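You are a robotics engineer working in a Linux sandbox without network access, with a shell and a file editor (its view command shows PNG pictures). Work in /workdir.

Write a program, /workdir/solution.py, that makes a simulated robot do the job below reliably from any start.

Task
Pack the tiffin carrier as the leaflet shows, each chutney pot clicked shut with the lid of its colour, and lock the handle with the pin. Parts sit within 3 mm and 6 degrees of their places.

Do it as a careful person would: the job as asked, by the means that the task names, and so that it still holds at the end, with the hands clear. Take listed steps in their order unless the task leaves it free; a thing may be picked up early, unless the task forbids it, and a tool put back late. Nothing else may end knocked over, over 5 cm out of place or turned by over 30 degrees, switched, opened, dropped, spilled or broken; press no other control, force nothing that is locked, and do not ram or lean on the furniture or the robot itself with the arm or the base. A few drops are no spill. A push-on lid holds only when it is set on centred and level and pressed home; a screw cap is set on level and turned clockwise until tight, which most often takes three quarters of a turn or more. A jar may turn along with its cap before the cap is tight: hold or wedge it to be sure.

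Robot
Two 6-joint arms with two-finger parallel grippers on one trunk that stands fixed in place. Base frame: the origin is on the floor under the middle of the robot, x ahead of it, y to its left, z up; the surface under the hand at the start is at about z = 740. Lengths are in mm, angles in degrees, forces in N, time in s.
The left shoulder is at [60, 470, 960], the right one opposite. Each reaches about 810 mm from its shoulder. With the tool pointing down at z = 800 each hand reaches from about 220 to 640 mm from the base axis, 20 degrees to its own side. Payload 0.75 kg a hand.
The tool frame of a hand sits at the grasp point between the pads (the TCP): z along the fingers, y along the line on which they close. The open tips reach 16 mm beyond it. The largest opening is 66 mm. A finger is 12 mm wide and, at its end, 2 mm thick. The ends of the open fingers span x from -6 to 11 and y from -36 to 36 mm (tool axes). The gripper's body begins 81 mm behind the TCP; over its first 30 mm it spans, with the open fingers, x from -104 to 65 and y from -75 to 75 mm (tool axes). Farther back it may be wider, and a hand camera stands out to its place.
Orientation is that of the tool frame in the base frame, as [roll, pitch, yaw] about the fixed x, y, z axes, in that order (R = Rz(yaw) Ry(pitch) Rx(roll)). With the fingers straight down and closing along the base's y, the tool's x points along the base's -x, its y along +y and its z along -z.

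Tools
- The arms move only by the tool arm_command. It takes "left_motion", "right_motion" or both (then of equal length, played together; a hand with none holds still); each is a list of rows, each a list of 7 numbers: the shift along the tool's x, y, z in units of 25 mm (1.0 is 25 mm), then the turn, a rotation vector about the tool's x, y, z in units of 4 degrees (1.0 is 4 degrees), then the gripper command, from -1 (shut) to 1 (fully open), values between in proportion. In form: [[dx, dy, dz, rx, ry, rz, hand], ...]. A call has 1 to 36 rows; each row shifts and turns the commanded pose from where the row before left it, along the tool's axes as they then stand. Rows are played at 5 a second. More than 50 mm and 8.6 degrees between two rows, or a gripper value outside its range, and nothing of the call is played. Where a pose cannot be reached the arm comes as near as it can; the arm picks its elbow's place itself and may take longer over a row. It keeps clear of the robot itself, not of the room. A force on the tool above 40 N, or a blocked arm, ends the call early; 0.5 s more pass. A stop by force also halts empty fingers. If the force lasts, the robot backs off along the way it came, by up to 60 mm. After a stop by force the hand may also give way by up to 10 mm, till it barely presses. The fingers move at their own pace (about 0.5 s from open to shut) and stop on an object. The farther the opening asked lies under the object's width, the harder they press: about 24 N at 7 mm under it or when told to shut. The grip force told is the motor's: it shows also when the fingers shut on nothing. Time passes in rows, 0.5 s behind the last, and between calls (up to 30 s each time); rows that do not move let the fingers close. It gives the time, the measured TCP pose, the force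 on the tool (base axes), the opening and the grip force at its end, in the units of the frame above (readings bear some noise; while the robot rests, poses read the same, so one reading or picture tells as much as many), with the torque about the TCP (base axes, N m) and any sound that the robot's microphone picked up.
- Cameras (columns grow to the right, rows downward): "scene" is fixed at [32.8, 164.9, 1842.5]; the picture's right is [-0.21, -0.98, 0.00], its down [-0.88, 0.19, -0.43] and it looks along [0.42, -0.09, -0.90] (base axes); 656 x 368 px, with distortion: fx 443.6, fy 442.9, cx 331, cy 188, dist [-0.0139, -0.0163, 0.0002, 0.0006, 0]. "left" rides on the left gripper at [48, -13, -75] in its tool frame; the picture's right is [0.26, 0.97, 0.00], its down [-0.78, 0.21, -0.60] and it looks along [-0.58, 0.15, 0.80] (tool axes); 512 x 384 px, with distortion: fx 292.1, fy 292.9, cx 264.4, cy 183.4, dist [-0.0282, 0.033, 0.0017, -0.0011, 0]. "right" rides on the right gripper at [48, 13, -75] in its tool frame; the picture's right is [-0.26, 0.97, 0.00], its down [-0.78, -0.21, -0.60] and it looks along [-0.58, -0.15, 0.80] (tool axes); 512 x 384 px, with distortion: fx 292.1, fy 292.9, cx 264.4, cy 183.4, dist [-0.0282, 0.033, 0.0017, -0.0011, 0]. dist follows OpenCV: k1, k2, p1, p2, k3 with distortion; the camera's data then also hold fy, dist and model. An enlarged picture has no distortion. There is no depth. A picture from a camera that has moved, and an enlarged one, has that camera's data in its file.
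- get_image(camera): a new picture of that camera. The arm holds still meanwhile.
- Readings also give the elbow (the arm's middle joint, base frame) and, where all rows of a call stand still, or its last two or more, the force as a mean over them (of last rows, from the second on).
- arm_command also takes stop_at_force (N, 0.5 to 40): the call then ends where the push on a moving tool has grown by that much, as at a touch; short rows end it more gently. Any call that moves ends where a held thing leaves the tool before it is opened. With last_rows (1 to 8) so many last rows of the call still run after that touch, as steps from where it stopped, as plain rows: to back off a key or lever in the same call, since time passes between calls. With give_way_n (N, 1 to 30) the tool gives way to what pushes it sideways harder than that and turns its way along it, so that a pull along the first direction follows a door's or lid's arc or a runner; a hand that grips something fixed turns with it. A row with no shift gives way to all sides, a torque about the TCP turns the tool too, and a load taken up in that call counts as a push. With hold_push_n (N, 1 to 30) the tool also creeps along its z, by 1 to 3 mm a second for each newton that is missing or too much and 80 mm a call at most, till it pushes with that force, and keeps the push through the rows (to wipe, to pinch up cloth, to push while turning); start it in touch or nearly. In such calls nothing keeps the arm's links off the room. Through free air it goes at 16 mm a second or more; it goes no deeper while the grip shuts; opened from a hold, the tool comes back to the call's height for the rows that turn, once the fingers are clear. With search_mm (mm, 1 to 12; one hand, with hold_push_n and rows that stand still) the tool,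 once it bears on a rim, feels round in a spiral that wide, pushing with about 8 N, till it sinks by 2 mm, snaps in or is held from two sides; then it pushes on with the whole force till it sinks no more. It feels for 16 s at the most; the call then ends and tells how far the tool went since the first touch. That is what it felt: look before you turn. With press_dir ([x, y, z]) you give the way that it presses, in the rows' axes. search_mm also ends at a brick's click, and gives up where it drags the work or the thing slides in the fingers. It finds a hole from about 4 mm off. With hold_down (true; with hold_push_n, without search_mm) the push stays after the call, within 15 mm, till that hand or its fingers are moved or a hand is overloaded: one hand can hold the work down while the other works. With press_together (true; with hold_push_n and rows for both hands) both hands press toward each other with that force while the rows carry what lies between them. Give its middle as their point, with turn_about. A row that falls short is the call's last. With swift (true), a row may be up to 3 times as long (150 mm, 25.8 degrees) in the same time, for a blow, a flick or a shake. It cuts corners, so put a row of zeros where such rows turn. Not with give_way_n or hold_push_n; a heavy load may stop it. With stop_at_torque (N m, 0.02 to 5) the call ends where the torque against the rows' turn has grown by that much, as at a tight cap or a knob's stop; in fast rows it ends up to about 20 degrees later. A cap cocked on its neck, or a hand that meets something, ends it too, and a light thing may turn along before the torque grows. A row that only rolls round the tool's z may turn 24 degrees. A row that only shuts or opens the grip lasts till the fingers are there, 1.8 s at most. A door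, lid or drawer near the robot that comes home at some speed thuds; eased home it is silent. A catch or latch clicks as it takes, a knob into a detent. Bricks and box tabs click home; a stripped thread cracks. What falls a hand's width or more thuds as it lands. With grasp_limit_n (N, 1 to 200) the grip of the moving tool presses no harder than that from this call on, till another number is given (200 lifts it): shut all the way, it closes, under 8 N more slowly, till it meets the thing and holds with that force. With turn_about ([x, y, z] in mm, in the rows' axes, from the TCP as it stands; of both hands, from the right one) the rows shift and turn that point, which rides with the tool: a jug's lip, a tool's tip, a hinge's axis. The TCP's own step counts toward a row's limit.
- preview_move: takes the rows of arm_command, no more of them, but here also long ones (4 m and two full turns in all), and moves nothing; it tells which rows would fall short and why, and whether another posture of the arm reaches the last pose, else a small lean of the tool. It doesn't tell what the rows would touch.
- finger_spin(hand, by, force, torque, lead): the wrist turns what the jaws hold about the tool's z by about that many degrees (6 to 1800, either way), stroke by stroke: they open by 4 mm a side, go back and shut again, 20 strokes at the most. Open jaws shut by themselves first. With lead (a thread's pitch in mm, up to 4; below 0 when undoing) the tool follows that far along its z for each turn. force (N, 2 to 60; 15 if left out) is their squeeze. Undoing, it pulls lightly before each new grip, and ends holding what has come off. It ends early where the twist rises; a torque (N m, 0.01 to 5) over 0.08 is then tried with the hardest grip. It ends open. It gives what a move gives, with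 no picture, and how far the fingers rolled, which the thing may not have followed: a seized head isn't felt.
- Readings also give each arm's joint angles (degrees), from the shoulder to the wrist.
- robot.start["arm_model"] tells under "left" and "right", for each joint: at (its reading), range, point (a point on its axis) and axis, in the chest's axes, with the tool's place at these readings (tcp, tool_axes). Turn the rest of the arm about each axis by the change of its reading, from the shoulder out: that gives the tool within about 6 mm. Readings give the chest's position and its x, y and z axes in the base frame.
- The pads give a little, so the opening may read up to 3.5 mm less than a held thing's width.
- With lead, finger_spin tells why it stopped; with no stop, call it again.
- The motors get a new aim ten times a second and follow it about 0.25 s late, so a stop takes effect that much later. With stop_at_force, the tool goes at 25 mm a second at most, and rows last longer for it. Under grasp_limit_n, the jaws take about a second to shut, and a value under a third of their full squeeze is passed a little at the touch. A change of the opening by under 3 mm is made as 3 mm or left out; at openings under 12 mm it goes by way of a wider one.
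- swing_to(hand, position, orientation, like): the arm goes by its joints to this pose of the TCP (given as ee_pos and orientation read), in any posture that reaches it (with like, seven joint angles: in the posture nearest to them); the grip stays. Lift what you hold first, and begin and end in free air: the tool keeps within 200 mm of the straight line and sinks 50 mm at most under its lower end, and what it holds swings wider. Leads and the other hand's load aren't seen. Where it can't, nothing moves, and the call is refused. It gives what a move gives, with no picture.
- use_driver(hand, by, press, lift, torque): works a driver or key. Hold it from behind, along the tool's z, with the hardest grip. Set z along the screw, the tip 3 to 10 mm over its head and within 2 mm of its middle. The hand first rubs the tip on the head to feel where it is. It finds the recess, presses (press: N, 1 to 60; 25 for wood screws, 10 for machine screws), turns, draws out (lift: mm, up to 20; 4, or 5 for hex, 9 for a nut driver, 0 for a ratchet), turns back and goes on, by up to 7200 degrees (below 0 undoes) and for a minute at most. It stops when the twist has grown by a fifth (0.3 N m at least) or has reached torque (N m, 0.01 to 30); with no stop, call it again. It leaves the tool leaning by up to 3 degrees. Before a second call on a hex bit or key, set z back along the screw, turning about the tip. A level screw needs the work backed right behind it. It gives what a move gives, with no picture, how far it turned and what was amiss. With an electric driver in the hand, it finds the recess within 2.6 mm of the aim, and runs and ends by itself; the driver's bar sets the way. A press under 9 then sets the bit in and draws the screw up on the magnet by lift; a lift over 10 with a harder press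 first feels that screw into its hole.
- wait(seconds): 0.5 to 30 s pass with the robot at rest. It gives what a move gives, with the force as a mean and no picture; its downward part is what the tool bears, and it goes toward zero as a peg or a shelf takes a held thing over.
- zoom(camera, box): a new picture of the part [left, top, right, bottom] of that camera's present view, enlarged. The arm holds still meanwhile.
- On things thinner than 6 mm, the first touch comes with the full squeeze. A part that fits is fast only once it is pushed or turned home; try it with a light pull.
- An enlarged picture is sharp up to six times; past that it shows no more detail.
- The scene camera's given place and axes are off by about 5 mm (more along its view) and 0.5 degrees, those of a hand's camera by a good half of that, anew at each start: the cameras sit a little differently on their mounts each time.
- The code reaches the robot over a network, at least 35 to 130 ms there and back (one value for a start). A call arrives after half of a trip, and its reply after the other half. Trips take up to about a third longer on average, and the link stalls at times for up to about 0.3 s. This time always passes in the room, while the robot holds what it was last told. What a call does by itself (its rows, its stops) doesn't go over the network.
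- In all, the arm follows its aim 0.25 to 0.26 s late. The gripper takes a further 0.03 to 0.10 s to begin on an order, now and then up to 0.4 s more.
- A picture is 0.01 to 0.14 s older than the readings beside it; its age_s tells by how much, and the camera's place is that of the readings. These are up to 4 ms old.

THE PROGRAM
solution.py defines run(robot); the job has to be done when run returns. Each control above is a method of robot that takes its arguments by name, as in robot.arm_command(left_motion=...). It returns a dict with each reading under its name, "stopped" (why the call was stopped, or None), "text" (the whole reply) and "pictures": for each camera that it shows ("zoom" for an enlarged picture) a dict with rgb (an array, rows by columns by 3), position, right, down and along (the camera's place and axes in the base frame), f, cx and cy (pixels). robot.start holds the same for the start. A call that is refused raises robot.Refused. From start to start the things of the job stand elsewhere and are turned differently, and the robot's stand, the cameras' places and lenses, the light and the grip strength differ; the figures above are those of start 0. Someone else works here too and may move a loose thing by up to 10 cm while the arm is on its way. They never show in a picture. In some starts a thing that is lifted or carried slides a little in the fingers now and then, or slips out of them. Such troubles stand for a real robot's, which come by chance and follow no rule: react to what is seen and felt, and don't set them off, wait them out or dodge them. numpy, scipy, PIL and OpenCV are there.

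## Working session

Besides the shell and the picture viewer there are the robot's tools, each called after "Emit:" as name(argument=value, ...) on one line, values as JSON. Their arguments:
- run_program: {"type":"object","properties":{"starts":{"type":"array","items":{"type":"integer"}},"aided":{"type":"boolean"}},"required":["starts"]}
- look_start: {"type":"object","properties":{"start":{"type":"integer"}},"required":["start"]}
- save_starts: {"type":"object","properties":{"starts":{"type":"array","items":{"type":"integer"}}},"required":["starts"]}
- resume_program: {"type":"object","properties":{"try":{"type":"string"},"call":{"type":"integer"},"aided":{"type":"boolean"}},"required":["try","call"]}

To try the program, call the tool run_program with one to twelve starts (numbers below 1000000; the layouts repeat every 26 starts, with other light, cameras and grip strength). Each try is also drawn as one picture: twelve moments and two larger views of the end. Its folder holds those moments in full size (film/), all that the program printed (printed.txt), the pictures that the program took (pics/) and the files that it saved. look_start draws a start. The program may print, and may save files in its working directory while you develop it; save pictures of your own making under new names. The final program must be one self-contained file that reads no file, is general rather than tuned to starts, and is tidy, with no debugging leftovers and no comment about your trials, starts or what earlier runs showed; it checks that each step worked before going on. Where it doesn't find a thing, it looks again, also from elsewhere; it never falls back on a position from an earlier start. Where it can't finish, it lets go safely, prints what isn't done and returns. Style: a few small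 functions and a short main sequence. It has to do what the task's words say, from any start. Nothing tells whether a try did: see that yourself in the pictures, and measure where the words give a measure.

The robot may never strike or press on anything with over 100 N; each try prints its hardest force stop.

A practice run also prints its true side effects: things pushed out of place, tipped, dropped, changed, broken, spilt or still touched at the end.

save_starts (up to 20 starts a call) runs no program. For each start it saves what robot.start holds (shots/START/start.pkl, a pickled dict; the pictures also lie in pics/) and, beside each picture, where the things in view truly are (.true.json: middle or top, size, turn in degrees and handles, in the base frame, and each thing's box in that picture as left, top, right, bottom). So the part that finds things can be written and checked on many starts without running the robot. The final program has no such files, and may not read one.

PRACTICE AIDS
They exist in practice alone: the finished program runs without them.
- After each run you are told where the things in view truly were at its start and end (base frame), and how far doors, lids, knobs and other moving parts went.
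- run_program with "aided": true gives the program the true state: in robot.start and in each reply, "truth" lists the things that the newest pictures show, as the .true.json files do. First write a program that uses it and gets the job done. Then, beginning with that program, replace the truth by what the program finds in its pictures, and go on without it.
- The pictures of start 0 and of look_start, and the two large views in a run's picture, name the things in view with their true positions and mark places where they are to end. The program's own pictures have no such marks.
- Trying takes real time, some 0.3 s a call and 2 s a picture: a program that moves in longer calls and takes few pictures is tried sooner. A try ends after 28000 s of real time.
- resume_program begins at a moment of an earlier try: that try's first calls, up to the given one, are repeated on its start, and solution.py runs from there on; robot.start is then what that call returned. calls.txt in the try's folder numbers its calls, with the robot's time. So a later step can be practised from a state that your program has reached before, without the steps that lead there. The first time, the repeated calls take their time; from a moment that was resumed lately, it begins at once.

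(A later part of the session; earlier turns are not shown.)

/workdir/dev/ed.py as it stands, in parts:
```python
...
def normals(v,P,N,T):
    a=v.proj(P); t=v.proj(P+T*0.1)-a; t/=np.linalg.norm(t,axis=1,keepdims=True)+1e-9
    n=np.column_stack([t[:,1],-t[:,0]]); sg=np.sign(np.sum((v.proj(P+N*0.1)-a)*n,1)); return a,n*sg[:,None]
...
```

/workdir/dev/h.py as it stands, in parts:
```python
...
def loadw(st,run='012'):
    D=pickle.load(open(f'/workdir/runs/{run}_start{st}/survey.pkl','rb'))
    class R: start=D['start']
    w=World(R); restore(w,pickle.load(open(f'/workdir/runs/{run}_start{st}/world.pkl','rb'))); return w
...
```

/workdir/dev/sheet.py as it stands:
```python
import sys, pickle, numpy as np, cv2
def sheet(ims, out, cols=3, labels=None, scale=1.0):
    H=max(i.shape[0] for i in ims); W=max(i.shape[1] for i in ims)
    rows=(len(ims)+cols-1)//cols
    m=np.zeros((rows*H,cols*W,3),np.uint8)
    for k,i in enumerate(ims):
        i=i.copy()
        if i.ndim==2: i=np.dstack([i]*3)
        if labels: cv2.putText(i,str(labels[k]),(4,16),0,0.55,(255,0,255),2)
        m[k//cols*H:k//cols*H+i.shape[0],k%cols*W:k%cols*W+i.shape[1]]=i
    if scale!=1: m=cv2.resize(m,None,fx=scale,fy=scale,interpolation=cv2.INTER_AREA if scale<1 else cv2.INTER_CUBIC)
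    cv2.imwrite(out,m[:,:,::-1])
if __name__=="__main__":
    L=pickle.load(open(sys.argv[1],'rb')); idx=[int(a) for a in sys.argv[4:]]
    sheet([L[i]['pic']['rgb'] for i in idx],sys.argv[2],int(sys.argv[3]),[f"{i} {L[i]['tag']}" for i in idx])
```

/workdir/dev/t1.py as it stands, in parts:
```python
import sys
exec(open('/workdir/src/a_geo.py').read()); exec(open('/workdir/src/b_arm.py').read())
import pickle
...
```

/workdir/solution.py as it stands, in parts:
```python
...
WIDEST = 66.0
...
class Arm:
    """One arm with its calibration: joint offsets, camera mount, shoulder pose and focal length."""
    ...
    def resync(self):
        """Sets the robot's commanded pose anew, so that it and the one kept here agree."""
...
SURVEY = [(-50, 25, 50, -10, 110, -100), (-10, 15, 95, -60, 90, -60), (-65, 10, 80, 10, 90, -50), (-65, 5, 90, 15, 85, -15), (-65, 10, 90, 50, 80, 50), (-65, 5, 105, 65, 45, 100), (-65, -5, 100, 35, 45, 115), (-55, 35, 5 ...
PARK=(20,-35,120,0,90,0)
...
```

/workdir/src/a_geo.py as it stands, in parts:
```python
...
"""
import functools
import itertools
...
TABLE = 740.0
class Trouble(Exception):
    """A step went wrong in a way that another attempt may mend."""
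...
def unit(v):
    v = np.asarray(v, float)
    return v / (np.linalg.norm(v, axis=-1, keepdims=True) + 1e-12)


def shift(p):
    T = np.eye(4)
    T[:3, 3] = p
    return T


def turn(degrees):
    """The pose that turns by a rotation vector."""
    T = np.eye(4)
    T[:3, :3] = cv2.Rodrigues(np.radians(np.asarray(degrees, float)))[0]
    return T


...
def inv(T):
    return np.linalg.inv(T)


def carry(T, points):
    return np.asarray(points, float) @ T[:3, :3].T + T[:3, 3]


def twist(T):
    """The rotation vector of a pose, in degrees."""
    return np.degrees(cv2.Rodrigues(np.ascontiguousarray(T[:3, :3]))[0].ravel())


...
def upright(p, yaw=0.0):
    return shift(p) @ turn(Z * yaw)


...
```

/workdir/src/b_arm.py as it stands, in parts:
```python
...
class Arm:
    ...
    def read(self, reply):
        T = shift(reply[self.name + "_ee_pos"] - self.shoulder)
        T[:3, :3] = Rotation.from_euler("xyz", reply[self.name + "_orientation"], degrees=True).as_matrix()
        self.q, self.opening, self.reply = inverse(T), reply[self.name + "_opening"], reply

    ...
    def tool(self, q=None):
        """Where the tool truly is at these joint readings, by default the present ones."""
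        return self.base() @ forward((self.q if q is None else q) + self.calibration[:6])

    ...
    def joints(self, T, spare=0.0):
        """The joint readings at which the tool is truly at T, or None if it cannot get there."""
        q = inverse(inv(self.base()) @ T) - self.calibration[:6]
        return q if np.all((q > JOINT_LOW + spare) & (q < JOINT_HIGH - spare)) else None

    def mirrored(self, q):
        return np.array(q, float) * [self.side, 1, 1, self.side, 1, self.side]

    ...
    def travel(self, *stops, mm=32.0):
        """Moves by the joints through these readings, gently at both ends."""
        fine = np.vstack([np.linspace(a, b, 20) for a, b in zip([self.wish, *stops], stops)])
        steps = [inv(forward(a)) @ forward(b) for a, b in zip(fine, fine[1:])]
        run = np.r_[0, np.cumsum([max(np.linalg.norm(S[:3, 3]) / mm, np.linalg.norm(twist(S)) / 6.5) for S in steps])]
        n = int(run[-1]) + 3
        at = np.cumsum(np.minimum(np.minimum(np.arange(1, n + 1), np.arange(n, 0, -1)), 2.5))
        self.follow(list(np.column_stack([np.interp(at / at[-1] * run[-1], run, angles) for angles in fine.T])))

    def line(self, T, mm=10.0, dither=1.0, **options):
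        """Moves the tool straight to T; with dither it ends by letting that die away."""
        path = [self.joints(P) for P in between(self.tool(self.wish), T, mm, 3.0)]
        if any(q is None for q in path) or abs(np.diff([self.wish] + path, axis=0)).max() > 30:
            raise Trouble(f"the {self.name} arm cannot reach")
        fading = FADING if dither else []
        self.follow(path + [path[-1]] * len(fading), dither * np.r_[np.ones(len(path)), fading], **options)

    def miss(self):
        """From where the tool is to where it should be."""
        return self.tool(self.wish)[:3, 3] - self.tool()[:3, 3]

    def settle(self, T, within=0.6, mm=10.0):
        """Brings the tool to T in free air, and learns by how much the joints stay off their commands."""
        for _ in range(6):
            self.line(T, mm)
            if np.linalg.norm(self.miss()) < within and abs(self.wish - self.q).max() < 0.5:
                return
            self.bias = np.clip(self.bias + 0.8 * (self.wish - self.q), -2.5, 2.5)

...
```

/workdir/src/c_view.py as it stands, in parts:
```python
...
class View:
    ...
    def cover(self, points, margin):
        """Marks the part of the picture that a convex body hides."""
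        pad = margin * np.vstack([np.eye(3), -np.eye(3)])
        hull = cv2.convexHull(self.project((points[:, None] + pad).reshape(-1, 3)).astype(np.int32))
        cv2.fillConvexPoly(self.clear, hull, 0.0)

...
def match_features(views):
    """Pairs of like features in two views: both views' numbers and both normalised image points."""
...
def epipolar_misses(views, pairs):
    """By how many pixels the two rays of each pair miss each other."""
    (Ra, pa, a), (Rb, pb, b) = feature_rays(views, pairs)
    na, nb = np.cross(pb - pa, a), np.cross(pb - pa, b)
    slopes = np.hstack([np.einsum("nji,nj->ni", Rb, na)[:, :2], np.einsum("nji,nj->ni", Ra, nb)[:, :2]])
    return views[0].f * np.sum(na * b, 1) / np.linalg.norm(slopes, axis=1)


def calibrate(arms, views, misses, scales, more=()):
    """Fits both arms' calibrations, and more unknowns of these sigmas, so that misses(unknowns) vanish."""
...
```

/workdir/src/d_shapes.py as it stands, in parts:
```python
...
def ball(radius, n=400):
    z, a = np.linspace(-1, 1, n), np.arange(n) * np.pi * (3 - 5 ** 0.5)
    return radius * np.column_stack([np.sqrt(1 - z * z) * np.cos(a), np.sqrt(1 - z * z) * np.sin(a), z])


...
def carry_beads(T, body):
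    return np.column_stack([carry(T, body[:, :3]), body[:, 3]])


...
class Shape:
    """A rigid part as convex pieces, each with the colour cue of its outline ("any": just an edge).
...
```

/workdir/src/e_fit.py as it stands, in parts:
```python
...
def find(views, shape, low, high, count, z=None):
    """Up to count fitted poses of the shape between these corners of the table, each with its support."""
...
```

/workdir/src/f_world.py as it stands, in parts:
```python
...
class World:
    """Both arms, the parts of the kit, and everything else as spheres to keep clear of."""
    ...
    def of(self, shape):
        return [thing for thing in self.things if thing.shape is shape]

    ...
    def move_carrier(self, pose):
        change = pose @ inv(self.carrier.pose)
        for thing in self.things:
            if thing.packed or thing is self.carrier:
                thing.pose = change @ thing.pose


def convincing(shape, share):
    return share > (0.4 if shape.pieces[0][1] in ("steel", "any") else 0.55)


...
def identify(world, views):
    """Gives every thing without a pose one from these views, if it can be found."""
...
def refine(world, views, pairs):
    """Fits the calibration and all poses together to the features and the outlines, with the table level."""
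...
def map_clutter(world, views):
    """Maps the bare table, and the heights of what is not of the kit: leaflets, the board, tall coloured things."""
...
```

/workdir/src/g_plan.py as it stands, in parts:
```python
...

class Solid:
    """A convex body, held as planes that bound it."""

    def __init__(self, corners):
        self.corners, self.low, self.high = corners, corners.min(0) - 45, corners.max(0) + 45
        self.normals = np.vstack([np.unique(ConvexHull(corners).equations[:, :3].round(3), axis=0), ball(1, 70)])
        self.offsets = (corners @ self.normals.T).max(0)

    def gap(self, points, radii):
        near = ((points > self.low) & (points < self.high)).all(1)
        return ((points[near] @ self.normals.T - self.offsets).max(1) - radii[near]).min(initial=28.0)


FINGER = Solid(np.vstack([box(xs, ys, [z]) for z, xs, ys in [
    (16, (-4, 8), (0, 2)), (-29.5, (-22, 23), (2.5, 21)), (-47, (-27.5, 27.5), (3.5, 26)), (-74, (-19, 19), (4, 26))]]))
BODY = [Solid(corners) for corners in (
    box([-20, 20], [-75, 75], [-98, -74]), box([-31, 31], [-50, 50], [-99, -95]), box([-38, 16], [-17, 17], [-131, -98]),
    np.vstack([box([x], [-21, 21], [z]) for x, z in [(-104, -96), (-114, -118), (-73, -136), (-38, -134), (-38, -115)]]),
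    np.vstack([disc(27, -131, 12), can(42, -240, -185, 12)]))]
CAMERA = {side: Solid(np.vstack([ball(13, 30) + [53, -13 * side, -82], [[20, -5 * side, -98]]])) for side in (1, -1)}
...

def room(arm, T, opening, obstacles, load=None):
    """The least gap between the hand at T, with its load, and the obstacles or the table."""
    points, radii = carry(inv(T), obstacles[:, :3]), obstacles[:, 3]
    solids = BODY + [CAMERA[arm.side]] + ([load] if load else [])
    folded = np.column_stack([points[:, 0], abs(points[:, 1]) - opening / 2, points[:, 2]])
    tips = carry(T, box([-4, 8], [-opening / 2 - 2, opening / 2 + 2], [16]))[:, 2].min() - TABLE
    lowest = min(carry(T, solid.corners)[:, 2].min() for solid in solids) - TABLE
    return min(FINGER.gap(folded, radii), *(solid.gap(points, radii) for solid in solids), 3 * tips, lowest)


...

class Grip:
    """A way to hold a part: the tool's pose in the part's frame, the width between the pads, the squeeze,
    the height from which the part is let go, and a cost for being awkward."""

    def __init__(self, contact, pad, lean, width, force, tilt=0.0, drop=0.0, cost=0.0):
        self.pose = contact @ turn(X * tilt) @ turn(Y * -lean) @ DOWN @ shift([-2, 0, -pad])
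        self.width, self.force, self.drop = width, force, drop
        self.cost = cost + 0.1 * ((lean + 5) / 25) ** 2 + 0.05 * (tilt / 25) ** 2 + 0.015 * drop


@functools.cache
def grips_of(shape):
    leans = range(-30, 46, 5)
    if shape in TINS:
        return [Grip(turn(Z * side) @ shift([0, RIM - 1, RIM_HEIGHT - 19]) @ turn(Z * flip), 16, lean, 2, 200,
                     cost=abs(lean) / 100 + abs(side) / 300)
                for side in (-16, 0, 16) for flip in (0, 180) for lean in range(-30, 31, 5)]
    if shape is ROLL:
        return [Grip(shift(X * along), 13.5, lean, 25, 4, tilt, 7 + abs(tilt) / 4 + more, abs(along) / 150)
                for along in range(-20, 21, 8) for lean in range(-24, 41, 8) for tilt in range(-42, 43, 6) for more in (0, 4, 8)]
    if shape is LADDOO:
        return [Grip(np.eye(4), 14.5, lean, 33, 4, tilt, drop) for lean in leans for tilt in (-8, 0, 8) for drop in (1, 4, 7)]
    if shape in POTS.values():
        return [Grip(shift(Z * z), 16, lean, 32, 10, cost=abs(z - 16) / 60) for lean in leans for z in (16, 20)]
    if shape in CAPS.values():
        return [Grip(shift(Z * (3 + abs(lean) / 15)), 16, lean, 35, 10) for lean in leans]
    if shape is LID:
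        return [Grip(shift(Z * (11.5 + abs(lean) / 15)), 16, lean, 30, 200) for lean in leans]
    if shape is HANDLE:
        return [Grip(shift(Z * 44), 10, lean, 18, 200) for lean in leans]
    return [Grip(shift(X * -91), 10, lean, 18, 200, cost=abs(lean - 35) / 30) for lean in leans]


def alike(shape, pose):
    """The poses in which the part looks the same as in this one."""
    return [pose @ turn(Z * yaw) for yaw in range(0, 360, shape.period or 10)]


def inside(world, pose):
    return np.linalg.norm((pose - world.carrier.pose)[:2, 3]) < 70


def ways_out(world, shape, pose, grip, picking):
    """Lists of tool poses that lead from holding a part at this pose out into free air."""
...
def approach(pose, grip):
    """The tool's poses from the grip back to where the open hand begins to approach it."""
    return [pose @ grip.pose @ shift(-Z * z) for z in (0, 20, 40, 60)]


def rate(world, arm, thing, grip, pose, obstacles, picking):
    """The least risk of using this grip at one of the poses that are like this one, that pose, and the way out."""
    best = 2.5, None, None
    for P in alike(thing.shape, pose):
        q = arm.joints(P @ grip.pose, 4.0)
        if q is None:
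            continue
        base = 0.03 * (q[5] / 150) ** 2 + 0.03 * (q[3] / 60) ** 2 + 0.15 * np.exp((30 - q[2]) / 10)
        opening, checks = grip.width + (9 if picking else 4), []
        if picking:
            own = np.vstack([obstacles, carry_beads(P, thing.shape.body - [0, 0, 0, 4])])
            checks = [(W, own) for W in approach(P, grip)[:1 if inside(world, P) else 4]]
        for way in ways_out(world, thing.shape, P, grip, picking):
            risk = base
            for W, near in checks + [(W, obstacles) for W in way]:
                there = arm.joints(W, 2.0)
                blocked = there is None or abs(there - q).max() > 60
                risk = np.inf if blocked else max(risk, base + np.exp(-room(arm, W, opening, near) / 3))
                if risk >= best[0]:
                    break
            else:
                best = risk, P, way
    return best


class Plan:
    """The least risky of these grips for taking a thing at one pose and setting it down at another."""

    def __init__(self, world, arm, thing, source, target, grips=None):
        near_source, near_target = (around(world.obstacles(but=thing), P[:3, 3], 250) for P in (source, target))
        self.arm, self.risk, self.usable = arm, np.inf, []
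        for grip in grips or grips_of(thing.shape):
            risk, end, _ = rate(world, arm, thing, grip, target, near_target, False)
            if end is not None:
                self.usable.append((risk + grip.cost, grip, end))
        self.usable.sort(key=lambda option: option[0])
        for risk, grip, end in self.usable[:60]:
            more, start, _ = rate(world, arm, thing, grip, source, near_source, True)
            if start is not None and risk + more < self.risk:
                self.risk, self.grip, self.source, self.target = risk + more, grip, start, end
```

```bash
cd /workdir; python3 - <<'E'
s=open('/workdir/src/g_plan.py').read()
i=s.index('class Solid:'); j=s.index('FINGER = ')
s=s[:i]+'''class Solid:
    """A convex body, held as planes that bound it."""

    def __init__(self, corners):
        self.corners, self.middle, self.half = corners, (corners.min(0) + corners.max(0)) / 2, np.ptp(corners, axis=0) / 2
        self.normals = np.vstack([np.unique(ConvexHull(corners).equations[:, :3].round(3), axis=0), ball(1, 70)])
        self.offsets = (corners @ self.normals.T).max(0)

    def gap(self, points, radii, enough):
        """The least gap to these spheres (their middles as three rows), or enough if it is more."""
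        off = abs(points - self.middle[:, None]) - self.half[:, None]
        near = np.maximum(np.maximum(off[0], off[1]), off[2]) < enough + radii
        return ((self.normals @ points[:, near] - self.offsets[:, None]).max(0) - radii[near]).min(initial=enough)


'''+s[j:]
i=s.index('def room('); j=s.index('class Grip:')
s=s[:i]+'''def room(arm, T, opening, obstacles, enough=12.0, load=None):
    """The least gap between the hand at T, with its load, and the obstacles or the table.

    The fingers may come closer than the rest, so their gaps count for more.
    """
    points, radii = T[:3, :3].T @ (obstacles[:, :3] - T[:3, 3]).T, obstacles[:, 3]
    folded = np.array([points[0], abs(points[1]) - opening / 2, points[2]])
    tips = carry(T, box([-4, 8], [-opening / 2 - 2, opening / 2 + 2], [16]))[:, 2].min() - TABLE
    gap = min(enough, 3 * tips, 2 + 1.5 * FINGER.gap(folded, radii, (enough - 2) / 1.5))
    for solid in BODY + [CAMERA[arm.side]] + ([load] if load else []):
        if gap > -3:
            gap = solid.gap(points, radii, min(gap, (solid.corners @ T[2, :3]).min() + T[2, 3] - TABLE))
    return gap


def around(obstacles, point, radius):
    """Those obstacles that a hand working at this point may meet."""
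    offsets = obstacles[:, :3] - point
    return obstacles[np.hypot(offsets[:, 0], offsets[:, 1]) < np.minimum(radius, 90 + 3 * (offsets[:, 2] + 10))]


'''+s[j:]
s=s.replace("0.015 * drop","0.03 * drop").replace("7 + abs(tilt) / 4 + more","5 + abs(tilt) / 4 + more").replace("for more in (0, 4, 8)","for more in (0, 3, 6, 9)")
s=s.replace("[Grip(shift(Z * z), 16, lean, 32, 10, cost=abs(z - 16) / 60) for lean in leans for z in (16, 20)]","[Grip(shift(Z * z), 16, lean, 32, 10, drop=1, cost=abs(z - 16) / 60) for lean in leans for z in (16, 20)]")
s=s.replace('''def rate(world, arm, thing, grip, pose, obstacles, picking):''','''def rate(world, arm, thing, grip, pose, obstacles, picking, worst=2.5):''').replace("best = 2.5, None, None","best = worst, None, None")
i=s.index('class Plan:')
s=s[:i]+'''class Plan:
    """The least risky of these grips for taking a thing at one pose and setting it down at another."""

    def __init__(self, world, arm, thing, source, target, grips=None, worst=4.0):
        near_source, near_target = (around(world.obstacles(but=thing), P[:3, 3], 250) for P in (source, target))
        self.arm, self.risk, self.grip = arm, worst, None
        for grip in sorted(grips or grips_of(thing.shape), key=lambda grip: grip.cost):
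            if grip.cost > self.risk - 0.05 or all(arm.joints(P @ grip.pose, 4.0) is None for P in alike(thing.shape, source)):
                continue
            risk, end, _ = rate(world, arm, thing, grip, target, near_target, False, min(2.5, self.risk - grip.cost))
            if end is not None:
                more, start, _ = rate(world, arm, thing, grip, source, near_source, True, min(2.5, self.risk - grip.cost - risk))
                if start is not None:
                    self.risk, self.grip, self.source, self.target = grip.cost + risk + more, grip, start, target


def good_grips(world, arm, thing, target, count=8):
    """The grips that serve best for setting a thing down at this pose, and the risk of the best."""
    near, rated = around(world.obstacles(but=thing), target[:3, 3], 250), [(3.0, None)] * count
    for grip in sorted(grips_of(thing.shape), key=lambda grip: grip.cost):
        worst = min(rated[-1][0], rated[0][0] + 0.3) - grip.cost
        if worst > 0.03:
            risk, end, _ = rate(world, arm, thing, grip, target, near, False, worst)
            if end is not None:
                rated = sorted(rated + [(risk + grip.cost, grip)], key=lambda pair: pair[0])[:count]
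    return [grip for _, grip in rated if grip], rated[0][0]


def free_spots(world, thing, count):
    """Poses for a thing on bare table, clear of other things, that lie well for both arms."""
    others = world.obstacles(but=thing)
    gaps = cKDTree(others[:, :2]).query(world.ground[:, :2])[0]
    far = np.max([np.linalg.norm((world.ground - arm.shoulder)[:, :2], axis=1) for arm in world.arms], axis=0)
    merit, spots = np.minimum(gaps - thing.shape.size, 30) - 0.25 * far - 1e3 * (gaps < thing.shape.size + 16), []
    while len(spots) < count and merit.max() > -1e3:
        point = world.ground[merit.argmax()]
        spots.append(upright(point + Z * thing.shape.rest))
        merit[np.linalg.norm(world.ground - point, axis=1) < 30] = -np.inf
    return spots


def plan_for(world, thing, target):
    """The next move that brings a thing toward its target: straight there, or to a spot where it can be taken better."""
    grips, least = good_grips(world, world.left, thing, target)
    direct = Plan(world, world.left, thing, thing.pose, target)
    if direct.grip and (direct.risk < least + 0.5 or thing.shape.size > 45):
        return direct
    onward = []
    for spot in free_spots(world, thing, 6) if grips else []:
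        for yaw in range(0, max(thing.shape.period, 1), 20):
            pose = spot @ turn(Z * yaw)
            onward.append((Plan(world, world.left, thing, pose, target, grips).risk, pose))
    best, bound = direct, direct.risk - 0.4
    for risk, pose in sorted(onward, key=lambda pair: pair[0])[:8]:
        for arm in world.arms[::-1]:
            plan = Plan(world, arm, thing, thing.pose, pose, grips_of(thing.shape, loose=True), min(4.0, 2 * (bound - risk)))
            if plan.grip:
                best, bound = plan, risk + plan.risk / 2 - 0.1
    if best.grip is None:
        raise Trouble(f"no grip reaches the {thing.name}")
    return best


def raised(arm, q, z):
    """The joint readings with the tool lifted to this height, and drawn in as far as that needs."""
    T = arm.tool(q)
    inward = unit((arm.shoulder - T[:3, 3]) * [1, 1, 0])
    lifted = (arm.joints(shift(Z * max(z - T[2, 3], 0) + inward * d) @ T) for d in range(0, 240, 20))
    return next((p for p in lifted if p is not None and abs(p - q).max() < 90), q)


def levelled(arm, q):
    """Joint readings near q at which the load is upright."""
    T = arm.tool(q)
    lean = np.degrees(np.cross((T @ arm.hold)[:3, 2], Z))
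    p = arm.joints(shift(T[:3, 3]) @ turn(lean) @ shift(-T[:3, 3]) @ T)
    return q if p is None or abs(p - q).max() > 30 else p


def route(world, arm, goal):
    """Takes the hand to these joint readings by the lowest way that has room."""
    obstacles, best = world.obstacles(but=arm.load), (-np.inf, None)
    load = Solid(carry(arm.hold, arm.load.shape.hull)) if arm.load else None
    gap = lambda T: room(arm, T, arm.opening, around(obstacles, T[:3, 3] - Z * 70, 300), 30.0, load)
    ends = [(T[:3, 3], gap(T)) for T in (arm.tool(arm.wish), arm.tool(goal))]
    for z in (0, 840, 890, 940, 990, 1040, 1090):
        stops = [arm.wish, raised(arm, arm.wish, z), raised(arm, goal, z), goal]
        path = [q for a, b in zip(stops, stops[1:]) for q in np.linspace(a, b, int(abs(a - b).max() / 2.5) + 2)[1:]]
        if arm.load and arm.load.shape in POTS.values():
            path = [levelled(arm, q) for q in path[:-1]] + [goal]
        poses = [arm.tool(q) for q in path]
        spare = min(gap(T) - min(28, *(g + 0.15 * np.linalg.norm(T[:3, 3] - p) for p, g in ends)) for T in poses)
        best = max(best, (spare, path), key=lambda pair: pair[0])
        if spare > -3:
            break
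    arm.travel(*best[1])
'''
s=s.replace('''def grips_of(shape):
''','''def grips_of(shape, loose=False):
    """The ways to hold a part; loose ones are for moving it from one place on the table to another."""
''').replace('''    if shape is ROLL:
        return''','''    if shape is ROLL and loose:
        return [Grip(shift(X * along), 12, lean, 25, 4, tilt, 1, abs(along) / 150)
                for along in (-20, -10, 0, 10, 20) for lean in leans[::2] for tilt in range(-24, 25, 8)]
    if shape is LADDOO and loose:
        return [Grip(np.eye(4), 12, lean, 33, 4, tilt, 1) for lean in leans for tilt in (-20, 0, 20)]
    if shape is ROLL:
        return''')
open('/workdir/src/g_plan.py','w').write(s)
s=open('/workdir/src/b_arm.py').read()
s=s.replace("np.linspace(a, b, 20) for a, b in zip([self.wish, *stops], stops)","np.linspace(a, b, int(abs(a - b).max() / 3) + 2) for a, b in zip([self.wish, *stops], stops)")
open('/workdir/src/b_arm.py','w').write(s)
E
cat > dev/t13.py <<'E'
exec(open('/workdir/dev/h.py').read())
def desc(p):
    G=p.grip.pose; return f'{p.arm.name[0]}{p.risk:.2f} l{np.degrees(np.arcsin(-G[2,0])):.0f} t{np.degrees(np.arcsin(G[2,1])):.0f} d{p.grip.drop:.0f}'
if __name__=='__main__':
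  for st in map(int,sys.argv[1:]):
    w=loadw(st); C=w.carrier.pose; out=[]; t=time.time()
    def test(th,target):
        target=C@target; o=th.name[:3]+th.name[-3]+':'
        for k in range(4):
            try: p=plan_for(w,th,target)
            except Trouble as e: o+=' FAIL'; break
            o+=' '+desc(p); th.pose=p.target
            if p.target is target: break
            o+=f'>{p.target[0,3]:.0f},{p.target[1,3]:.0f}'
        th.pose=target; th.packed=True; out.append(o)
    test(w.things[1],shift([0,0,4.3]))
    for th,y in zip(w.of(ROLL),(31,-31,0)): test(th,shift([0,y,4.3+3+12.6]))
    test(w.things[2],shift([0,0,44.7]))
    for th,x in zip(w.of(POTS['green'])+w.of(POTS['red']),(38,-38,0)): test(th,shift([x,0,47.7]))
    for th,x in zip(w.of(CAPS['green'])+w.of(CAPS['red']),(38,-38,0)): test(th,shift([x,0,47.7+24]))
    test(w.things[3],shift([0,0,85.1]))
    for th,(x,y) in zip(w.of(LADDOO),((25,25),(25,-25),(-25,25),(-25,-25))): test(th,shift([x,y,85.1+3+16.3]))
    test(w.of(LID)[0],shift([0,0,126]))
    test(w.of(HANDLE)[0],shift([0,0,146]))
    print('start',st,C[:2,3].round(),f'{time.time()-t:.0f}s',' | '.join(out))
E
export OMP_NUM_THREADS=1; (python3 dev/t13.py 0 > tmp/o1 2>&1 & python3 dev/t13.py 8 > tmp/o2 2>&1; wait; cat tmp/o1 tmp/o2)
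```

```text
start 0 [538.  83.] 28s ribt: l0.11 l0 t0 d0 | cheo: FAIL | cheo: FAIL | cheo: FAIL | thrt: l0.12 l0 t0 d0 | grep: FAIL | grep: l0.33 l-30 t0 d1 | redp: l0.34 l15 t0 d1 | grel: r0.19 l-5 t0 d0>332,-68 l1.04 l-25 t0 d0 | grel: r0.40 l-30 t0 d0>332,-68 l0.34 l20 t0 d0 | redl: r0.13 l5 t0 d0>332,-68 l0.25 l10 t0 d0 | quat: l0.13 l0 t0 d0 | ladd: r0.07 l-5 t0 d1>332,-68 l0.68 l5 t8 d7 | ladd: r0.08 l0 t0 d1>332,-68 l0.61 l-25 t0 d7 | ladd: r0.07 l-5 t0 d1>332,-68 l0.51 l-15 t-8 d7 | ladd: l0.54 l20 t0 d7 | tifl: l0.13 l-15 t0 d0 | hand: l0.49 l25 t0 d0
start 8 [480. 244.] 33s ribt: l0.05 l0 t0 d0 | cheo: l1.10 l0 t-36 d17 | cheo: l1.35 l-6 t36 d17 | cheo: FAIL | thrt: l0.05 l0 t0 d0 | grep: l0.22 l20 t0 d1 | grep: l0.21 l20 t0 d1 | redp: l0.08 l-5 t0 d1 | grel: l0.18 l10 t0 d0 | grel: l0.24 l10 t0 d0 | redl: r0.65 l35 t0 d0>296,52 l0.14 l0 t0 d0 | quat: l0.06 l0 t0 d0 | ladd: l0.39 l-15 t0 d7 | ladd: l0.61 l-30 t0 d7 | ladd: r0.10 l0 t0 d1>296,52 l0.37 l-15 t0 d7 | ladd: l0.49 l-20 t0 d7 | tifl: l0.04 l-5 t0 d0 | hand: l0.05 l-5 t0 d0
```

```bash
cd /workdir; python3 - <<'E'
s=open('/workdir/src/g_plan.py').read()
i=s.index('def good_grips'); j=s.index('def raised(')
s=s[:i]+'''def good_grips(world, arm, thing, target):
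    """Grips of all slants that serve well for setting a thing down at this pose, and the risk of the best."""
    near, least, rated = around(world.obstacles(but=thing), target[:3, 3], 250), 2.5, {}
    for grip in sorted(grips_of(thing.shape), key=lambda grip: grip.cost):
        slant = tuple(np.round(4 * grip.pose[:2, 2]))
        worst = min(least + 0.6, rated.get(slant, [3.0])[0]) - grip.cost
        risk, end, _ = rate(world, arm, thing, grip, target, near, False, worst) if worst > 0.03 else (0, None, None)
        if end is not None:
            rated[slant], least = (risk + grip.cost, grip), min(least, risk + grip.cost)
    return [grip for risk, grip in rated.values() if risk < least + 0.6], least


def free_spots(world, thing, arm, count):
    """Poses for a thing on bare table, clear of other things, that lie well for this arm and the left one."""
    others = world.obstacles(but=thing)
    tree = cKDTree(others[:, :2])
    gaps = tree.query(world.ground[:, :2])[0]
    far = np.max([np.linalg.norm((world.ground - one.shoulder)[:, :2], axis=1) for one in (arm, world.left)], axis=0)
    merit, spots = np.minimum(gaps, 55) - 0.25 * np.maximum(far, 480) - 1e3 * (gaps < 28), []
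    for _ in range(count):
        point = world.ground[merit.argmax()]
        merit[np.linalg.norm(world.ground - point, axis=1) < 25] = -np.inf
        for yaw in range(0, max(thing.shape.period, 1), 15):
            pose = upright(point + Z * thing.shape.rest, yaw)
            body = carry_beads(pose, thing.shape.body)
            if (tree.query(body[:, :2])[0] - body[:, 3]).min() > 10:
                spots.append(pose)
    return spots


def plan_for(world, thing, target):
    """The next move that brings a thing toward its target: straight there, or to a spot where it can be taken better."""
    left, loose = world.left, grips_of(thing.shape, loose=True)
    grips, least = good_grips(world, left, thing, target)
    best = Plan(world, left, thing, thing.pose, target)
    if best.grip and (best.risk < least + 0.5 or thing.shape.size > 45):
        return best
    bound = best.risk - 0.4
    for arm in world.arms if grips else ():
        if not Plan(world, arm, thing, thing.pose, thing.pose, loose).grip:
            continue
        spots = free_spots(world, thing, arm, 8)
        onward = [Plan(world, left, thing, pose, target, grips).risk for pose in spots]
        if min(onward, default=0) > bound and arm is not left:
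            onward = [2.0 + Plan(world, left, thing, pose, pose, loose[::3]).risk / 4 for pose in spots]
        for risk, pose in sorted(zip(onward, spots), key=lambda pair: pair[0])[:12]:
            plan = Plan(world, arm, thing, thing.pose, pose, loose, min(4.0, 2 * (bound - risk)))
            if plan.grip:
                best, bound = plan, risk + plan.risk / 2 - 0.05
    if best.grip is None:
        raise Trouble(f"no grip reaches the {thing.name}")
    return best


'''+s[j:]
s=s.replace("self.arm, self.risk, self.grip = arm, worst, None","self.arm, self.risk, self.grip = arm, worst, None")
open('/workdir/src/g_plan.py','w').write(s)
E
export OMP_NUM_THREADS=1; (python3 dev/t13.py 0 1 2 4 > tmp/o1 2>&1 & python3 dev/t13.py 8 5 10 11 > tmp/o2 2>&1; wait; cat tmp/o1 tmp/o2 | sed 's/ t0//g; s/ d0//g; s/ribt[^|]*|//; s/thrt[^|]*|//; s/quat[^|]*|//; s/tifl[^|]*|//')
```

```text
start 0 [538.  83.] 40s  cheo: r0.09 l0 d1>338,-74 l0.98 l-16 d14 | cheo: r0.63 l29 t16 d1>338,-74 l1.26 l0 t30 d12 | cheo: r0.18 l-10 t-16 d1>338,-74 l0.63 l0 t18 d16 |  grep: r0.07 l-5 d1>320,-50 l0.91 l0 d1 | grep: l0.33 l-30 d1 | redp: l0.34 l15 d1 | grel: r0.20 l-5>320,-50 l0.75 l5 | grel: r0.40 l-30>338,-74 l0.34 l20 | redl: r0.13 l5>320,-50 l0.25 l10 |  ladd: r0.07 l-5 d1>320,-50 l0.67 l5 t8 d7 | ladd: r0.08 l0 d1>320,-50 l0.60 l-25 d7 | ladd: r0.07 l-5 d1>320,-50 l0.50 l-15 t-8 d7 | ladd: l0.54 l20 d7 |  hand: l0.49 l25
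start 1 [513. 188.] 62s  cheo: r0.09 l0 d1>290,-26 l0.84 l0 d11 | cheo: r0.08 l-10 d1>290,-26 l0.85 l0 d11 | cheo: l0.72 l-8 t-18 d16 |  grep: l0.23 l20 d1 | grep: l0.20 l20 d1 | redp: r0.16 l-20 d1>302,28 l0.08 l0 d1 | grel: l0.79 l35 | grel: l0.99 l45>290,664 l0.21 l10 | redl: l0.15 l5 |  ladd: r0.08 l-5 d1>302,28 l0.38 l-15 d7 | ladd: l0.40 l-15 d7 | ladd: r0.08 l0 d1>302,28 l0.38 l-15 d7 | ladd: r0.09 l-10 d1>302,28 l0.40 l-15 d7 |  hand: l0.06 l0
start 2 [487.  78.] 56s  cheo: r0.10 l0 t8 d1>416,-14 l0.88 l8 d11 | cheo: r0.12 l0 t8 d1>416,-14 l0.99 l-16 d14 | cheo: r0.16 l-10 t-8 d1>416,-14 l0.62 l0 t18 d16 |  grep: l0.37 l15 d1 | grep: l0.21 l20 d1 | redp: r0.18 l-20 d1>284,-50 l0.10 l5 d1 | grel: r0.32 l-15>284,-50 l0.25 l10 | grel: r0.12 l0>296,-74 l0.25 l10 | redl: r0.10 l0>296,-74 l0.20 l5 |  ladd: r0.11 l-10 d1>296,-74 l0.44 l-5 t8 d7 | ladd: r0.07 l-5 d1>296,-74 l0.45 l-15 d4 | ladd: r0.13 l-5 t-20 d1>296,-74 l0.44 l-15 t-8 d7 | ladd: r0.07 l-5 d1>296,-74 l0.43 l15 d4 |  hand: l0.10 l-15
start 4 [557.  79.] 31s  cheo: r0.21 l-30 d1>464,22 l1.16 l16 d14 | cheo: r0.15 l-10 t-16 d1>476,-2 l1.30 l0 t-30 d12 | cheo: r0.19 l-20 t-8 d1>476,-2 l0.70 l0 t-18 d16 |  grep: FAIL | grep: l0.32 l30 d1 | redp: r0.44 l40 d1>332,-68 l0.36 l15 d1 | grel: FAIL | grel: r0.30 l-25>350,-86 l0.38 l-25 | redl: r0.15 l-10>350,-86 l0.39 l15 |  ladd: r0.07 l-5 d1>350,-86 l1.35 l10 t8 d7 | ladd: r0.08 l0 d1>350,-86 l0.77 l-30 d7 | ladd: r0.07 l-5 d1>350,-86 l0.58 l-25 t-8 d7 | ladd: r0.07 l-5 d1>350,-86 l0.57 l25 d7 |  hand: l0.23 l-30
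start 8 [480. 244.] 51s  cheo: l1.10 l0 t-36 d17 | cheo: r0.11 l0 t-8 d1>290,82 l0.84 l0 d11 | cheo: r2.18 l-9 t-24 d1>290,82 l0.63 l0 t18 d12 |  grep: l0.22 l20 d1 | grep: l0.21 l20 d1 | redp: l0.08 l-5 d1 | grel: l0.18 l10 | grel: l0.24 l10 | redl: r0.63 l35>302,76 l0.14 l0 |  ladd: l0.39 l-15 d7 | ladd: l0.61 l-30 d7 | ladd: r0.12 l-5 t-20 d1>302,76 l0.37 l-15 d7 | ladd: l0.49 l-20 d7 |  hand: l0.05 l-5
start 5 [502. 127.] 71s  cheo: r0.08 l-10 d1>284,-8 l0.84 l0 d11 | cheo: r0.10 l-10 t-8 d1>284,-8 l0.88 l0 d11 | cheo: r0.22 l0 t-24 d1>284,-44 l0.61 l0 t18 d16 |  grep: l0.25 l20 d1 | grep: l0.21 l20 d1 | redp: r0.13 l10 d1>284,-8 l0.09 l0 d1 | grel: r0.19 l-10>284,-8 l0.23 l10 | grel: r0.40 l-30>284,-8 l0.21 l10 | redl: l0.13 l5 |  ladd: r0.08 l0 d1>284,-8 l0.41 l-10 d4 | ladd: r0.07 l-5 d1>284,-8 l0.40 l-15 d7 | ladd: r0.08 l-5 d1>284,-8 l0.40 l-15 d7 | ladd: r0.26 l-28 t20 d1>284,-8 l0.41 l15 d4 |  hand: l0.08 l-10
start 10 [522. 238.] 53s  cheo: r0.09 l0 t-8 d1>338,28 l0.84 l0 d11 | cheo: l1.29 l0 t36 d17 | cheo: r0.11 l-10 d1>326,52 l0.61 l0 t18 d16 |  grep: l0.22 l20 d1 | grep: l0.21 l20 d1 | redp: l0.08 l-5 d1 | grel: l0.19 l10 | grel: l0.81 l-30 | redl: l0.14 l5 |  ladd: r0.15 l-5 t-20 d1>344,82 l0.37 l-15 d7 | ladd: FAIL | ladd: r0.12 l-5 t-20 d1>344,82 l0.38 l-15 d7 | ladd: l0.53 l-25 d7 |  hand: l0.05 l-5
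start 11 [544. 153.] 48s  cheo: r0.09 l0 t-8 d1>326,34 l0.84 l0 d11 | cheo: l1.26 l7 t30 d12 | cheo: r0.08 l0 d1>332,4 l0.61 l0 t18 d16 |  grep: l0.34 l-30 d1 | grep: l0.24 l20 d1 | redp: r0.09 l0 d1>332,4 l0.10 l5 d1 | grel: FAIL | grel: r0.52 l-30>332,4 l0.24 l10 | redl: r0.21 l10>332,4 l0.18 l5 |  ladd: l0.45 l-5 t8 d7 | ladd: r0.17 l-14 t20 d1>332,4 l0.43 l-15 d4 | ladd: r0.25 l-23 t20 d1>332,4 l0.42 l-5 t-8 d7 | ladd: r0.08 l-5 d1>332,4 l0.42 l-15 d7 |  hand: l0.12 l-15
```

```bash
cd /workdir; python3 - <<'E'
s=open('/workdir/src/g_plan.py').read()
s=s.replace('''        opening, checks = grip.width + (9 if picking else 4), []
        if picking:
            own = np.vstack([obstacles, carry_beads(P, thing.shape.body - [0, 0, 0, 4])])
            checks = [(W, own) for W in approach(P, grip)[:1 if inside(world, P) else 4]]
        for way in ways_out(world, thing.shape, P, grip, picking):
            risk = base
            for W, near in checks + [(W, obstacles) for W in way]:
''','''        gap, checks = grip.width + (9 if picking and not inside(world, P) else 4), []
        if picking:
            own = np.vstack([obstacles, carry_beads(P, thing.shape.body - [0, 0, 0, 4])])
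            checks = list(zip(approach(P, grip), [gap, gap, gap, WIDEST], [own] * 4))[:1 if inside(world, P) else 4]
        for way in ways_out(world, thing.shape, P, grip, picking):
            risk = base
            for W, opening, near in checks + [(W, gap, obstacles) for W in way]:
''')
open('/workdir/src/g_plan.py','w').write(s)
E
cat > src/h_hand.py <<'E'

# ---------------------------------------------------------------- looking, taking and setting down

def tour(world, arm):
    """Pictures of the table from all round, taken by this arm."""
    views = []
    for q in SURVEY:
        arm.travel(arm.mirrored(q))
        views.append(arm.look())
    arm.travel(arm.mirrored(PARK))
    return views


def survey(world):
    """Calibrates the arms, finds the kit and maps the rest."""
    for arm in world.arms[::-1]:
        arm.resync()
    world.right.travel(world.right.mirrored(PARK))
    views = tour(world, world.left) + tour(world, world.right)
    pairs = match_features(views)
    calibrate(world.arms, views, lambda _: epipolar_misses(views, pairs), [24, 16, 12, 8, 6, 4, 3, 2, 1.5, 1, .7, .5, .5])
    identify(world, views)
    refine(world, views, pairs)
    map_clutter(world, views)


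def look(arm):
    """A view in which what the hand holds is marked as hiding the rest, and one in which it is not."""
    view = arm.look()
    past = copy.copy(view)
    if arm.load:
        past.clear = view.clear.copy()
        past.cover(carry(arm.tool() @ arm.hold, arm.load.shape.hull), 2.0)
    return past, view


def seen_near(view, shape, pose, others):
    """The pose of a part that was last at this pose, if the view shows it there or not far off."""
    sigma = np.minimum(shape.freedom, [6, 6, 1.5, 0, 2, 5])
    T, share = fit([view], shape, pose, sigma, reach=6.0)
    if convincing(shape, share):
        return T
    for T, share in find([view], shape, pose[:2, 3] - 120, pose[:2, 3] + 120, 5, pose[2, 3]):
        if convincing(shape, share - 0.1) and all(np.linalg.norm((T - other)[:2, 3]) > 22 for other in others):
            return min(alike(shape, T), key=lambda P: np.linalg.norm(twist(inv(pose) @ P)))


def far_apart(A, B, mm, degrees):
    return np.linalg.norm((A - B)[:3, 3]) > mm or np.linalg.norm(twist(inv(A) @ B)) > degrees


def sight(world, view, thing):
    """Corrects where a thing lies by this view; raises Trouble if it is not about where it was."""
    others = [other.pose for other in world.things if other is not thing and other.pose is not None]
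    before, thing.pose = thing.pose, seen_near(view, thing.shape, thing.pose, others)
    if thing.pose is None or far_apart(before, thing.pose, 8, 10):
        raise Trouble(f"the {thing.name} is not where it was")


def stack_shape(world):
    """The carrier as it now looks from above: the uprights, and the base or what tops the stack."""
    tops = [thing for thing in world.things if thing.packed and thing.shape in (*TINS, LID)]
    if not tops:
        return CARRIER
    top = max(tops, key=lambda thing: thing.pose[2, 3])
    pieces = [(carry(inv(world.carrier.pose) @ top.pose, points), cue) for points, cue in top.shape.pieces]
    return Shape("stack", pieces + POSTS.pieces, period=180, freedom=TURNING)


def sight_carrier(world, view):
    """Corrects where the carrier stands by this view; raises Trouble if it is not about where it was."""
    before = world.carrier.pose
    now = seen_near(view, stack_shape(world), before, [])
    if now is None:
        raise Trouble("the carrier is not in sight")
    world.move_carrier(now)
    if far_apart(before, now, 6, 5):
        raise Trouble("the carrier is not where it was")


def sight_load(arm, view):
    """Corrects how the load sits in the fingers by this view; raises Trouble if it is gone."""
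    tool, thing = arm.tool(), arm.load
    T, share = fit([view], thing.shape, tool @ arm.hold, [2, 1, 2, 3, 6, 2], tool @ shift([2, 0, 14]), reach=6.0)
    if not convincing(thing.shape, share):
        raise Trouble(f"the {thing.name} is not in the hand")
    thing.pose, arm.hold = T, inv(tool) @ T


def take(world, plan, thing):
    """Takes the thing as planned, looking at it twice on the way, and lifts it."""
    arm, grip = plan.arm, plan.grip
    thing.pose, arm.jaws = plan.source, WIDEST
    route(world, arm, arm.joints(approach(thing.pose, grip)[3]))
    arm.resync()
    sight(world, arm.look(), thing)
    arm.jaws = grip.width + 9
    arm.settle(approach(thing.pose, grip)[2], 2.0)
    arm.settle(approach(thing.pose, grip)[1], 1.0)
    sight(world, arm.look(), thing)
    arm.line(thing.pose @ grip.pose, 5.0)
    if np.linalg.norm(arm.miss()) > 4:
        raise Trouble(f"something is in the way at the {thing.name}")
    arm.set_jaws(0, grip.force)
    arm.load, arm.grip, arm.hold = thing, grip, inv(arm.tool()) @ thing.pose
    arm.line(shift(Z * 40) @ arm.tool(arm.wish), 8.0, dither=0)
    sight_load(arm, arm.look())


def put(world, arm, target):
    """Sets the load down at target(), which may change as the carrier is seen better, and draws back."""
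    thing, grip = arm.load, copy.copy(arm.grip)
    grip.pose = inv(arm.hold)
    _, pose, way = rate(world, arm, thing, grip, target(), around(world.obstacles(but=thing), target()[:3, 3], 250), False, 4.0)
    if pose is None:
        raise Trouble(f"the {thing.name} cannot be set down as it is held")
    variant, offsets = inv(target()) @ pose, [shift((W - way[0])[:3, 3]) for W in way]
    tool = lambda offset: offset @ shift(Z * grip.drop) @ target() @ variant @ inv(arm.hold)

    def correct():
        past, view = look(arm)
        sight_load(arm, view)
        if inside(world, pose):
            sight_carrier(world, past)

    route(world, arm, arm.joints(way[-1]))
    arm.resync()
    correct()
    tips = world.carrier.pose[2, 3] + POST_TOP - pose[2, 3]
    ready = shift(Z * (15 if not inside(world, pose) else tips - 32 if thing.shape in TINS else tips + 5 if thing.shape is HANDLE else 15))
    for offset in [offset for offset in offsets if offset[2, 3] > ready[2, 3] + 10][::-1][:1] + [offset for offset in offsets if offset[2, 3] == 45]:
        arm.settle(tool(offset), 2.0)
    arm.settle(tool(ready), 1.0)
    correct()
    arm.settle(tool(ready), 0.6)
    arm.line(tool(shift(Z * (0 if grip.drop else -1.5))), 6.0)
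    blocked = arm.miss()[2] < -4
    arm.set_jaws(max(grip.width + 4, 12))
    thing.pose, arm.load = shift(-Z * grip.drop) @ arm.tool() @ arm.hold, None
    here = arm.tool(arm.wish)
    arm.line(offsets[1] @ here, 5.0, dither=0)
    for offset in offsets[2:]:
        arm.line(offset @ here, 12.0, dither=0)
E
sed -i 's/^import functools/import copy\nimport functools/' src/a_geo.py
cat > dev/harness.py <<'E'

# ================================================================ DEV
import pickle, time, os
np.set_printoptions(suppress=True, precision=1, linewidth=200)
LOG=dict(fits=[],moves=[],notes=[])
class Count:
    def __init__(s,r): s.r=r; s.n=0; s.start=r.start; s.Refused=r.Refused; s.last=r.start
    def __getattr__(s,k):
        f=getattr(s.r,k)
        def g(**kw):
            s.n+=1; out=f(**kw); s.last=out; return out
        return g
def note(*a):
    t=' '.join(f'{x:.2f}' if isinstance(x,float) else str(x) for x in a); LOG['notes'].append(f'[{ROBOT.n+BASE_CALL}] '+t)
def state(w):
    k=lambda t: None if t is None else w.things.index(t)
    return dict(cal=[a.calibration for a in w.arms],things=[(t.pose,t.packed) for t in w.things],clutter=w.clutter,ground=w.ground,
      arms=[dict(wish=a.wish,command=a.command,bias=a.bias,jaws=a.jaws,hold=a.hold,grip=getattr(getattr(a,'grip',None),'__dict__',None),load=k(a.load)) for a in w.arms])
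def restore(w,s):
    for a,c,d in zip(w.arms,s['cal'],s['arms']):
        a.calibration=c; a.__dict__.update(d); a.load=None if d['load'] is None else w.things[d['load']]
        if d['grip']: a.grip=Grip.__new__(Grip); a.grip.__dict__.update(d['grip'])
    for t,(p,k) in zip(w.things,s['things']): t.pose,t.packed=p,k
    w.clutter,w.ground=s['clutter'],s['ground']
def checkpoint(w,tag):
    s=state(w); s['tag']=tag; s['call']=ROBOT.n+BASE_CALL; s['key']=key(ROBOT.last)
    pickle.dump(s,open(f'ck_{ROBOT.n+BASE_CALL:04d}.pkl','wb')); note('checkpoint',tag,'t',ROBOT.last.get('time_s'))
def key(r): return np.r_[r['left_ee_pos'],r['right_ee_pos'],r['time_s']] if 'left_ee_pos' in r else np.zeros(7)
def resumed(w):
    global BASE_CALL
    if ROBOT.start['time_s']<1: return None
    import glob
    best=min(((np.abs(s['key']-key(ROBOT.start)).sum(),f) for f in sorted(glob.glob('/workdir/runs/*/ck_*.pkl'))[-400:] for s in [pickle.load(open(f,'rb'))]),key=lambda p:p[0])
    s=pickle.load(open(best[1],'rb')); restore(w,s); BASE_CALL=s['call']; print('resumed',s['tag'],round(best[0],1)); return s['tag']
BASE_CALL=0; WATCH=[False]
_fit=fit
def fit(views,shape,T,sigma=None,about=None,reach=8.0):
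    out=_fit(views,shape,T,sigma,about,reach)
    if WATCH[0] and len(views)<=3 and sigma is not None:
        LOG['fits'].append(dict(n=ROBOT.n+BASE_CALL,views=[{k:v for k,v in w.__dict__.items() if k not in('arm','smooth','clear')}|dict(clear=w.clear>0.5,side=w.arm.side,tool=w.arm.tool(w.q)) for w in views],name=shape.name,pieces=shape.pieces,slack=shape.slack,T0=T,T=out[0],share=out[1],sigma=sigma,about=about))
        A=T if about is None else about; d=inv(A)@out[0]@inv(T)@A
        note(f'  fit#{len(LOG["fits"])-1}',shape.name,'hand' if about is not None else '',out[1],(out[0]-T)[:3,3] if about is None else d[:3,3],twist(d))
    return out
_follow=Arm.follow
def follow(self,path,dither=0.0,**o):
    try: _follow(self,path,dither,**o)
    finally: LOG['moves'].append(dict(n=ROBOT.n+BASE_CALL,side=self.side,wish=self.wish,q=self.q,cmd=self.command,bias=self.bias,rows=len(path),dither=float(np.max(dither)),miss=self.miss(),load=self.load.name if self.load else None,force=self.reply[self.name+'_contact_force']))
Arm.follow=follow
_jaws=Arm.set_jaws
def set_jaws(self,opening,force=200.0):
    m=self.miss(); _jaws(self,opening,force); note('  jaws',float(opening),'->',float(self.opening),'F',float(self.reply[self.name+'_finger_force']),'miss',m,self.miss())
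Arm.set_jaws=set_jaws
def truth_of(name):
    return [t for t in (ROBOT.last.get('truth') or []) if name.replace('-',' ').split()[0] in t['name']]
def dump():
    pickle.dump(LOG,open('log.pkl','wb')); open('notes.txt','w').write('\n'.join(LOG['notes'])+'\n')
def run(robot):
    global ROBOT
    ROBOT=Count(robot); w=World(ROBOT); t=time.time()
    try: experiment(w,resumed(w))
    except Exception as e:
        import traceback; print('EXC',traceback.format_exc()[-500:])
    finally: dump(); print(f'calls {ROBOT.n} real {time.time()-t:.0f} cpu {time.process_time():.0f}')
E
cat > dev/e1.py <<'E'
def experiment(w,tag):
    if not tag: survey(w); checkpoint(w,'survey')
    WATCH[0]=True
    jobs=[(w.things[1],shift([0,0,4.3]))]+[(th,shift([0,y,4.3+3+12.6])) for th,y in zip(w.of(ROLL),(31,-31,0))]
    for th,place in jobs:
        for k in range(5):
            if th.packed: break
            try:
                target=w.carrier.pose@place
                if not (w.left.load or w.right.load):
                    p=plan_for(w,th,target); note('PLAN',th.name,p.arm.name,p.risk,p.grip.pose[2,:2]*57,p.grip.drop,p.target[:3,3])
                    for a in w.arms:
                        if a is not p.arm and abs(a.wish-a.mirrored(PARK)).max()>1: route(w,a,a.mirrored(PARK))
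                    take(w,p,th); final=p.target is target
                put(w,p.arm,(lambda: w.carrier.pose@place) if final else (lambda: p.target))
                p.arm.jaws=WIDEST; p.arm.set_jaws(WIDEST)
                v=p.arm.look(); sight(w,v,th); th.packed=final
                note('DONE',th.name,(inv(w.carrier.pose@place)@th.pose)[:3,3],'keys',[k for k in ROBOT.last if 'left' in k][:2])
                p.arm.resync(); checkpoint(w,th.name)
            except Trouble as e:
                note('TROUBLE',e)
                if 'not where' not in str(e) or th.pose is None: return
E
cat > dev/mk.sh <<'E'
#!/bin/bash
cd /workdir; cat src/[a-y]_*.py dev/harness.py "$@" > solution.py; python3 -m py_compile solution.py
E
chmod +x dev/mk.sh; dev/mk.sh dev/e1.py; wc -l solution.py
```

```text
1197 solution.py
```

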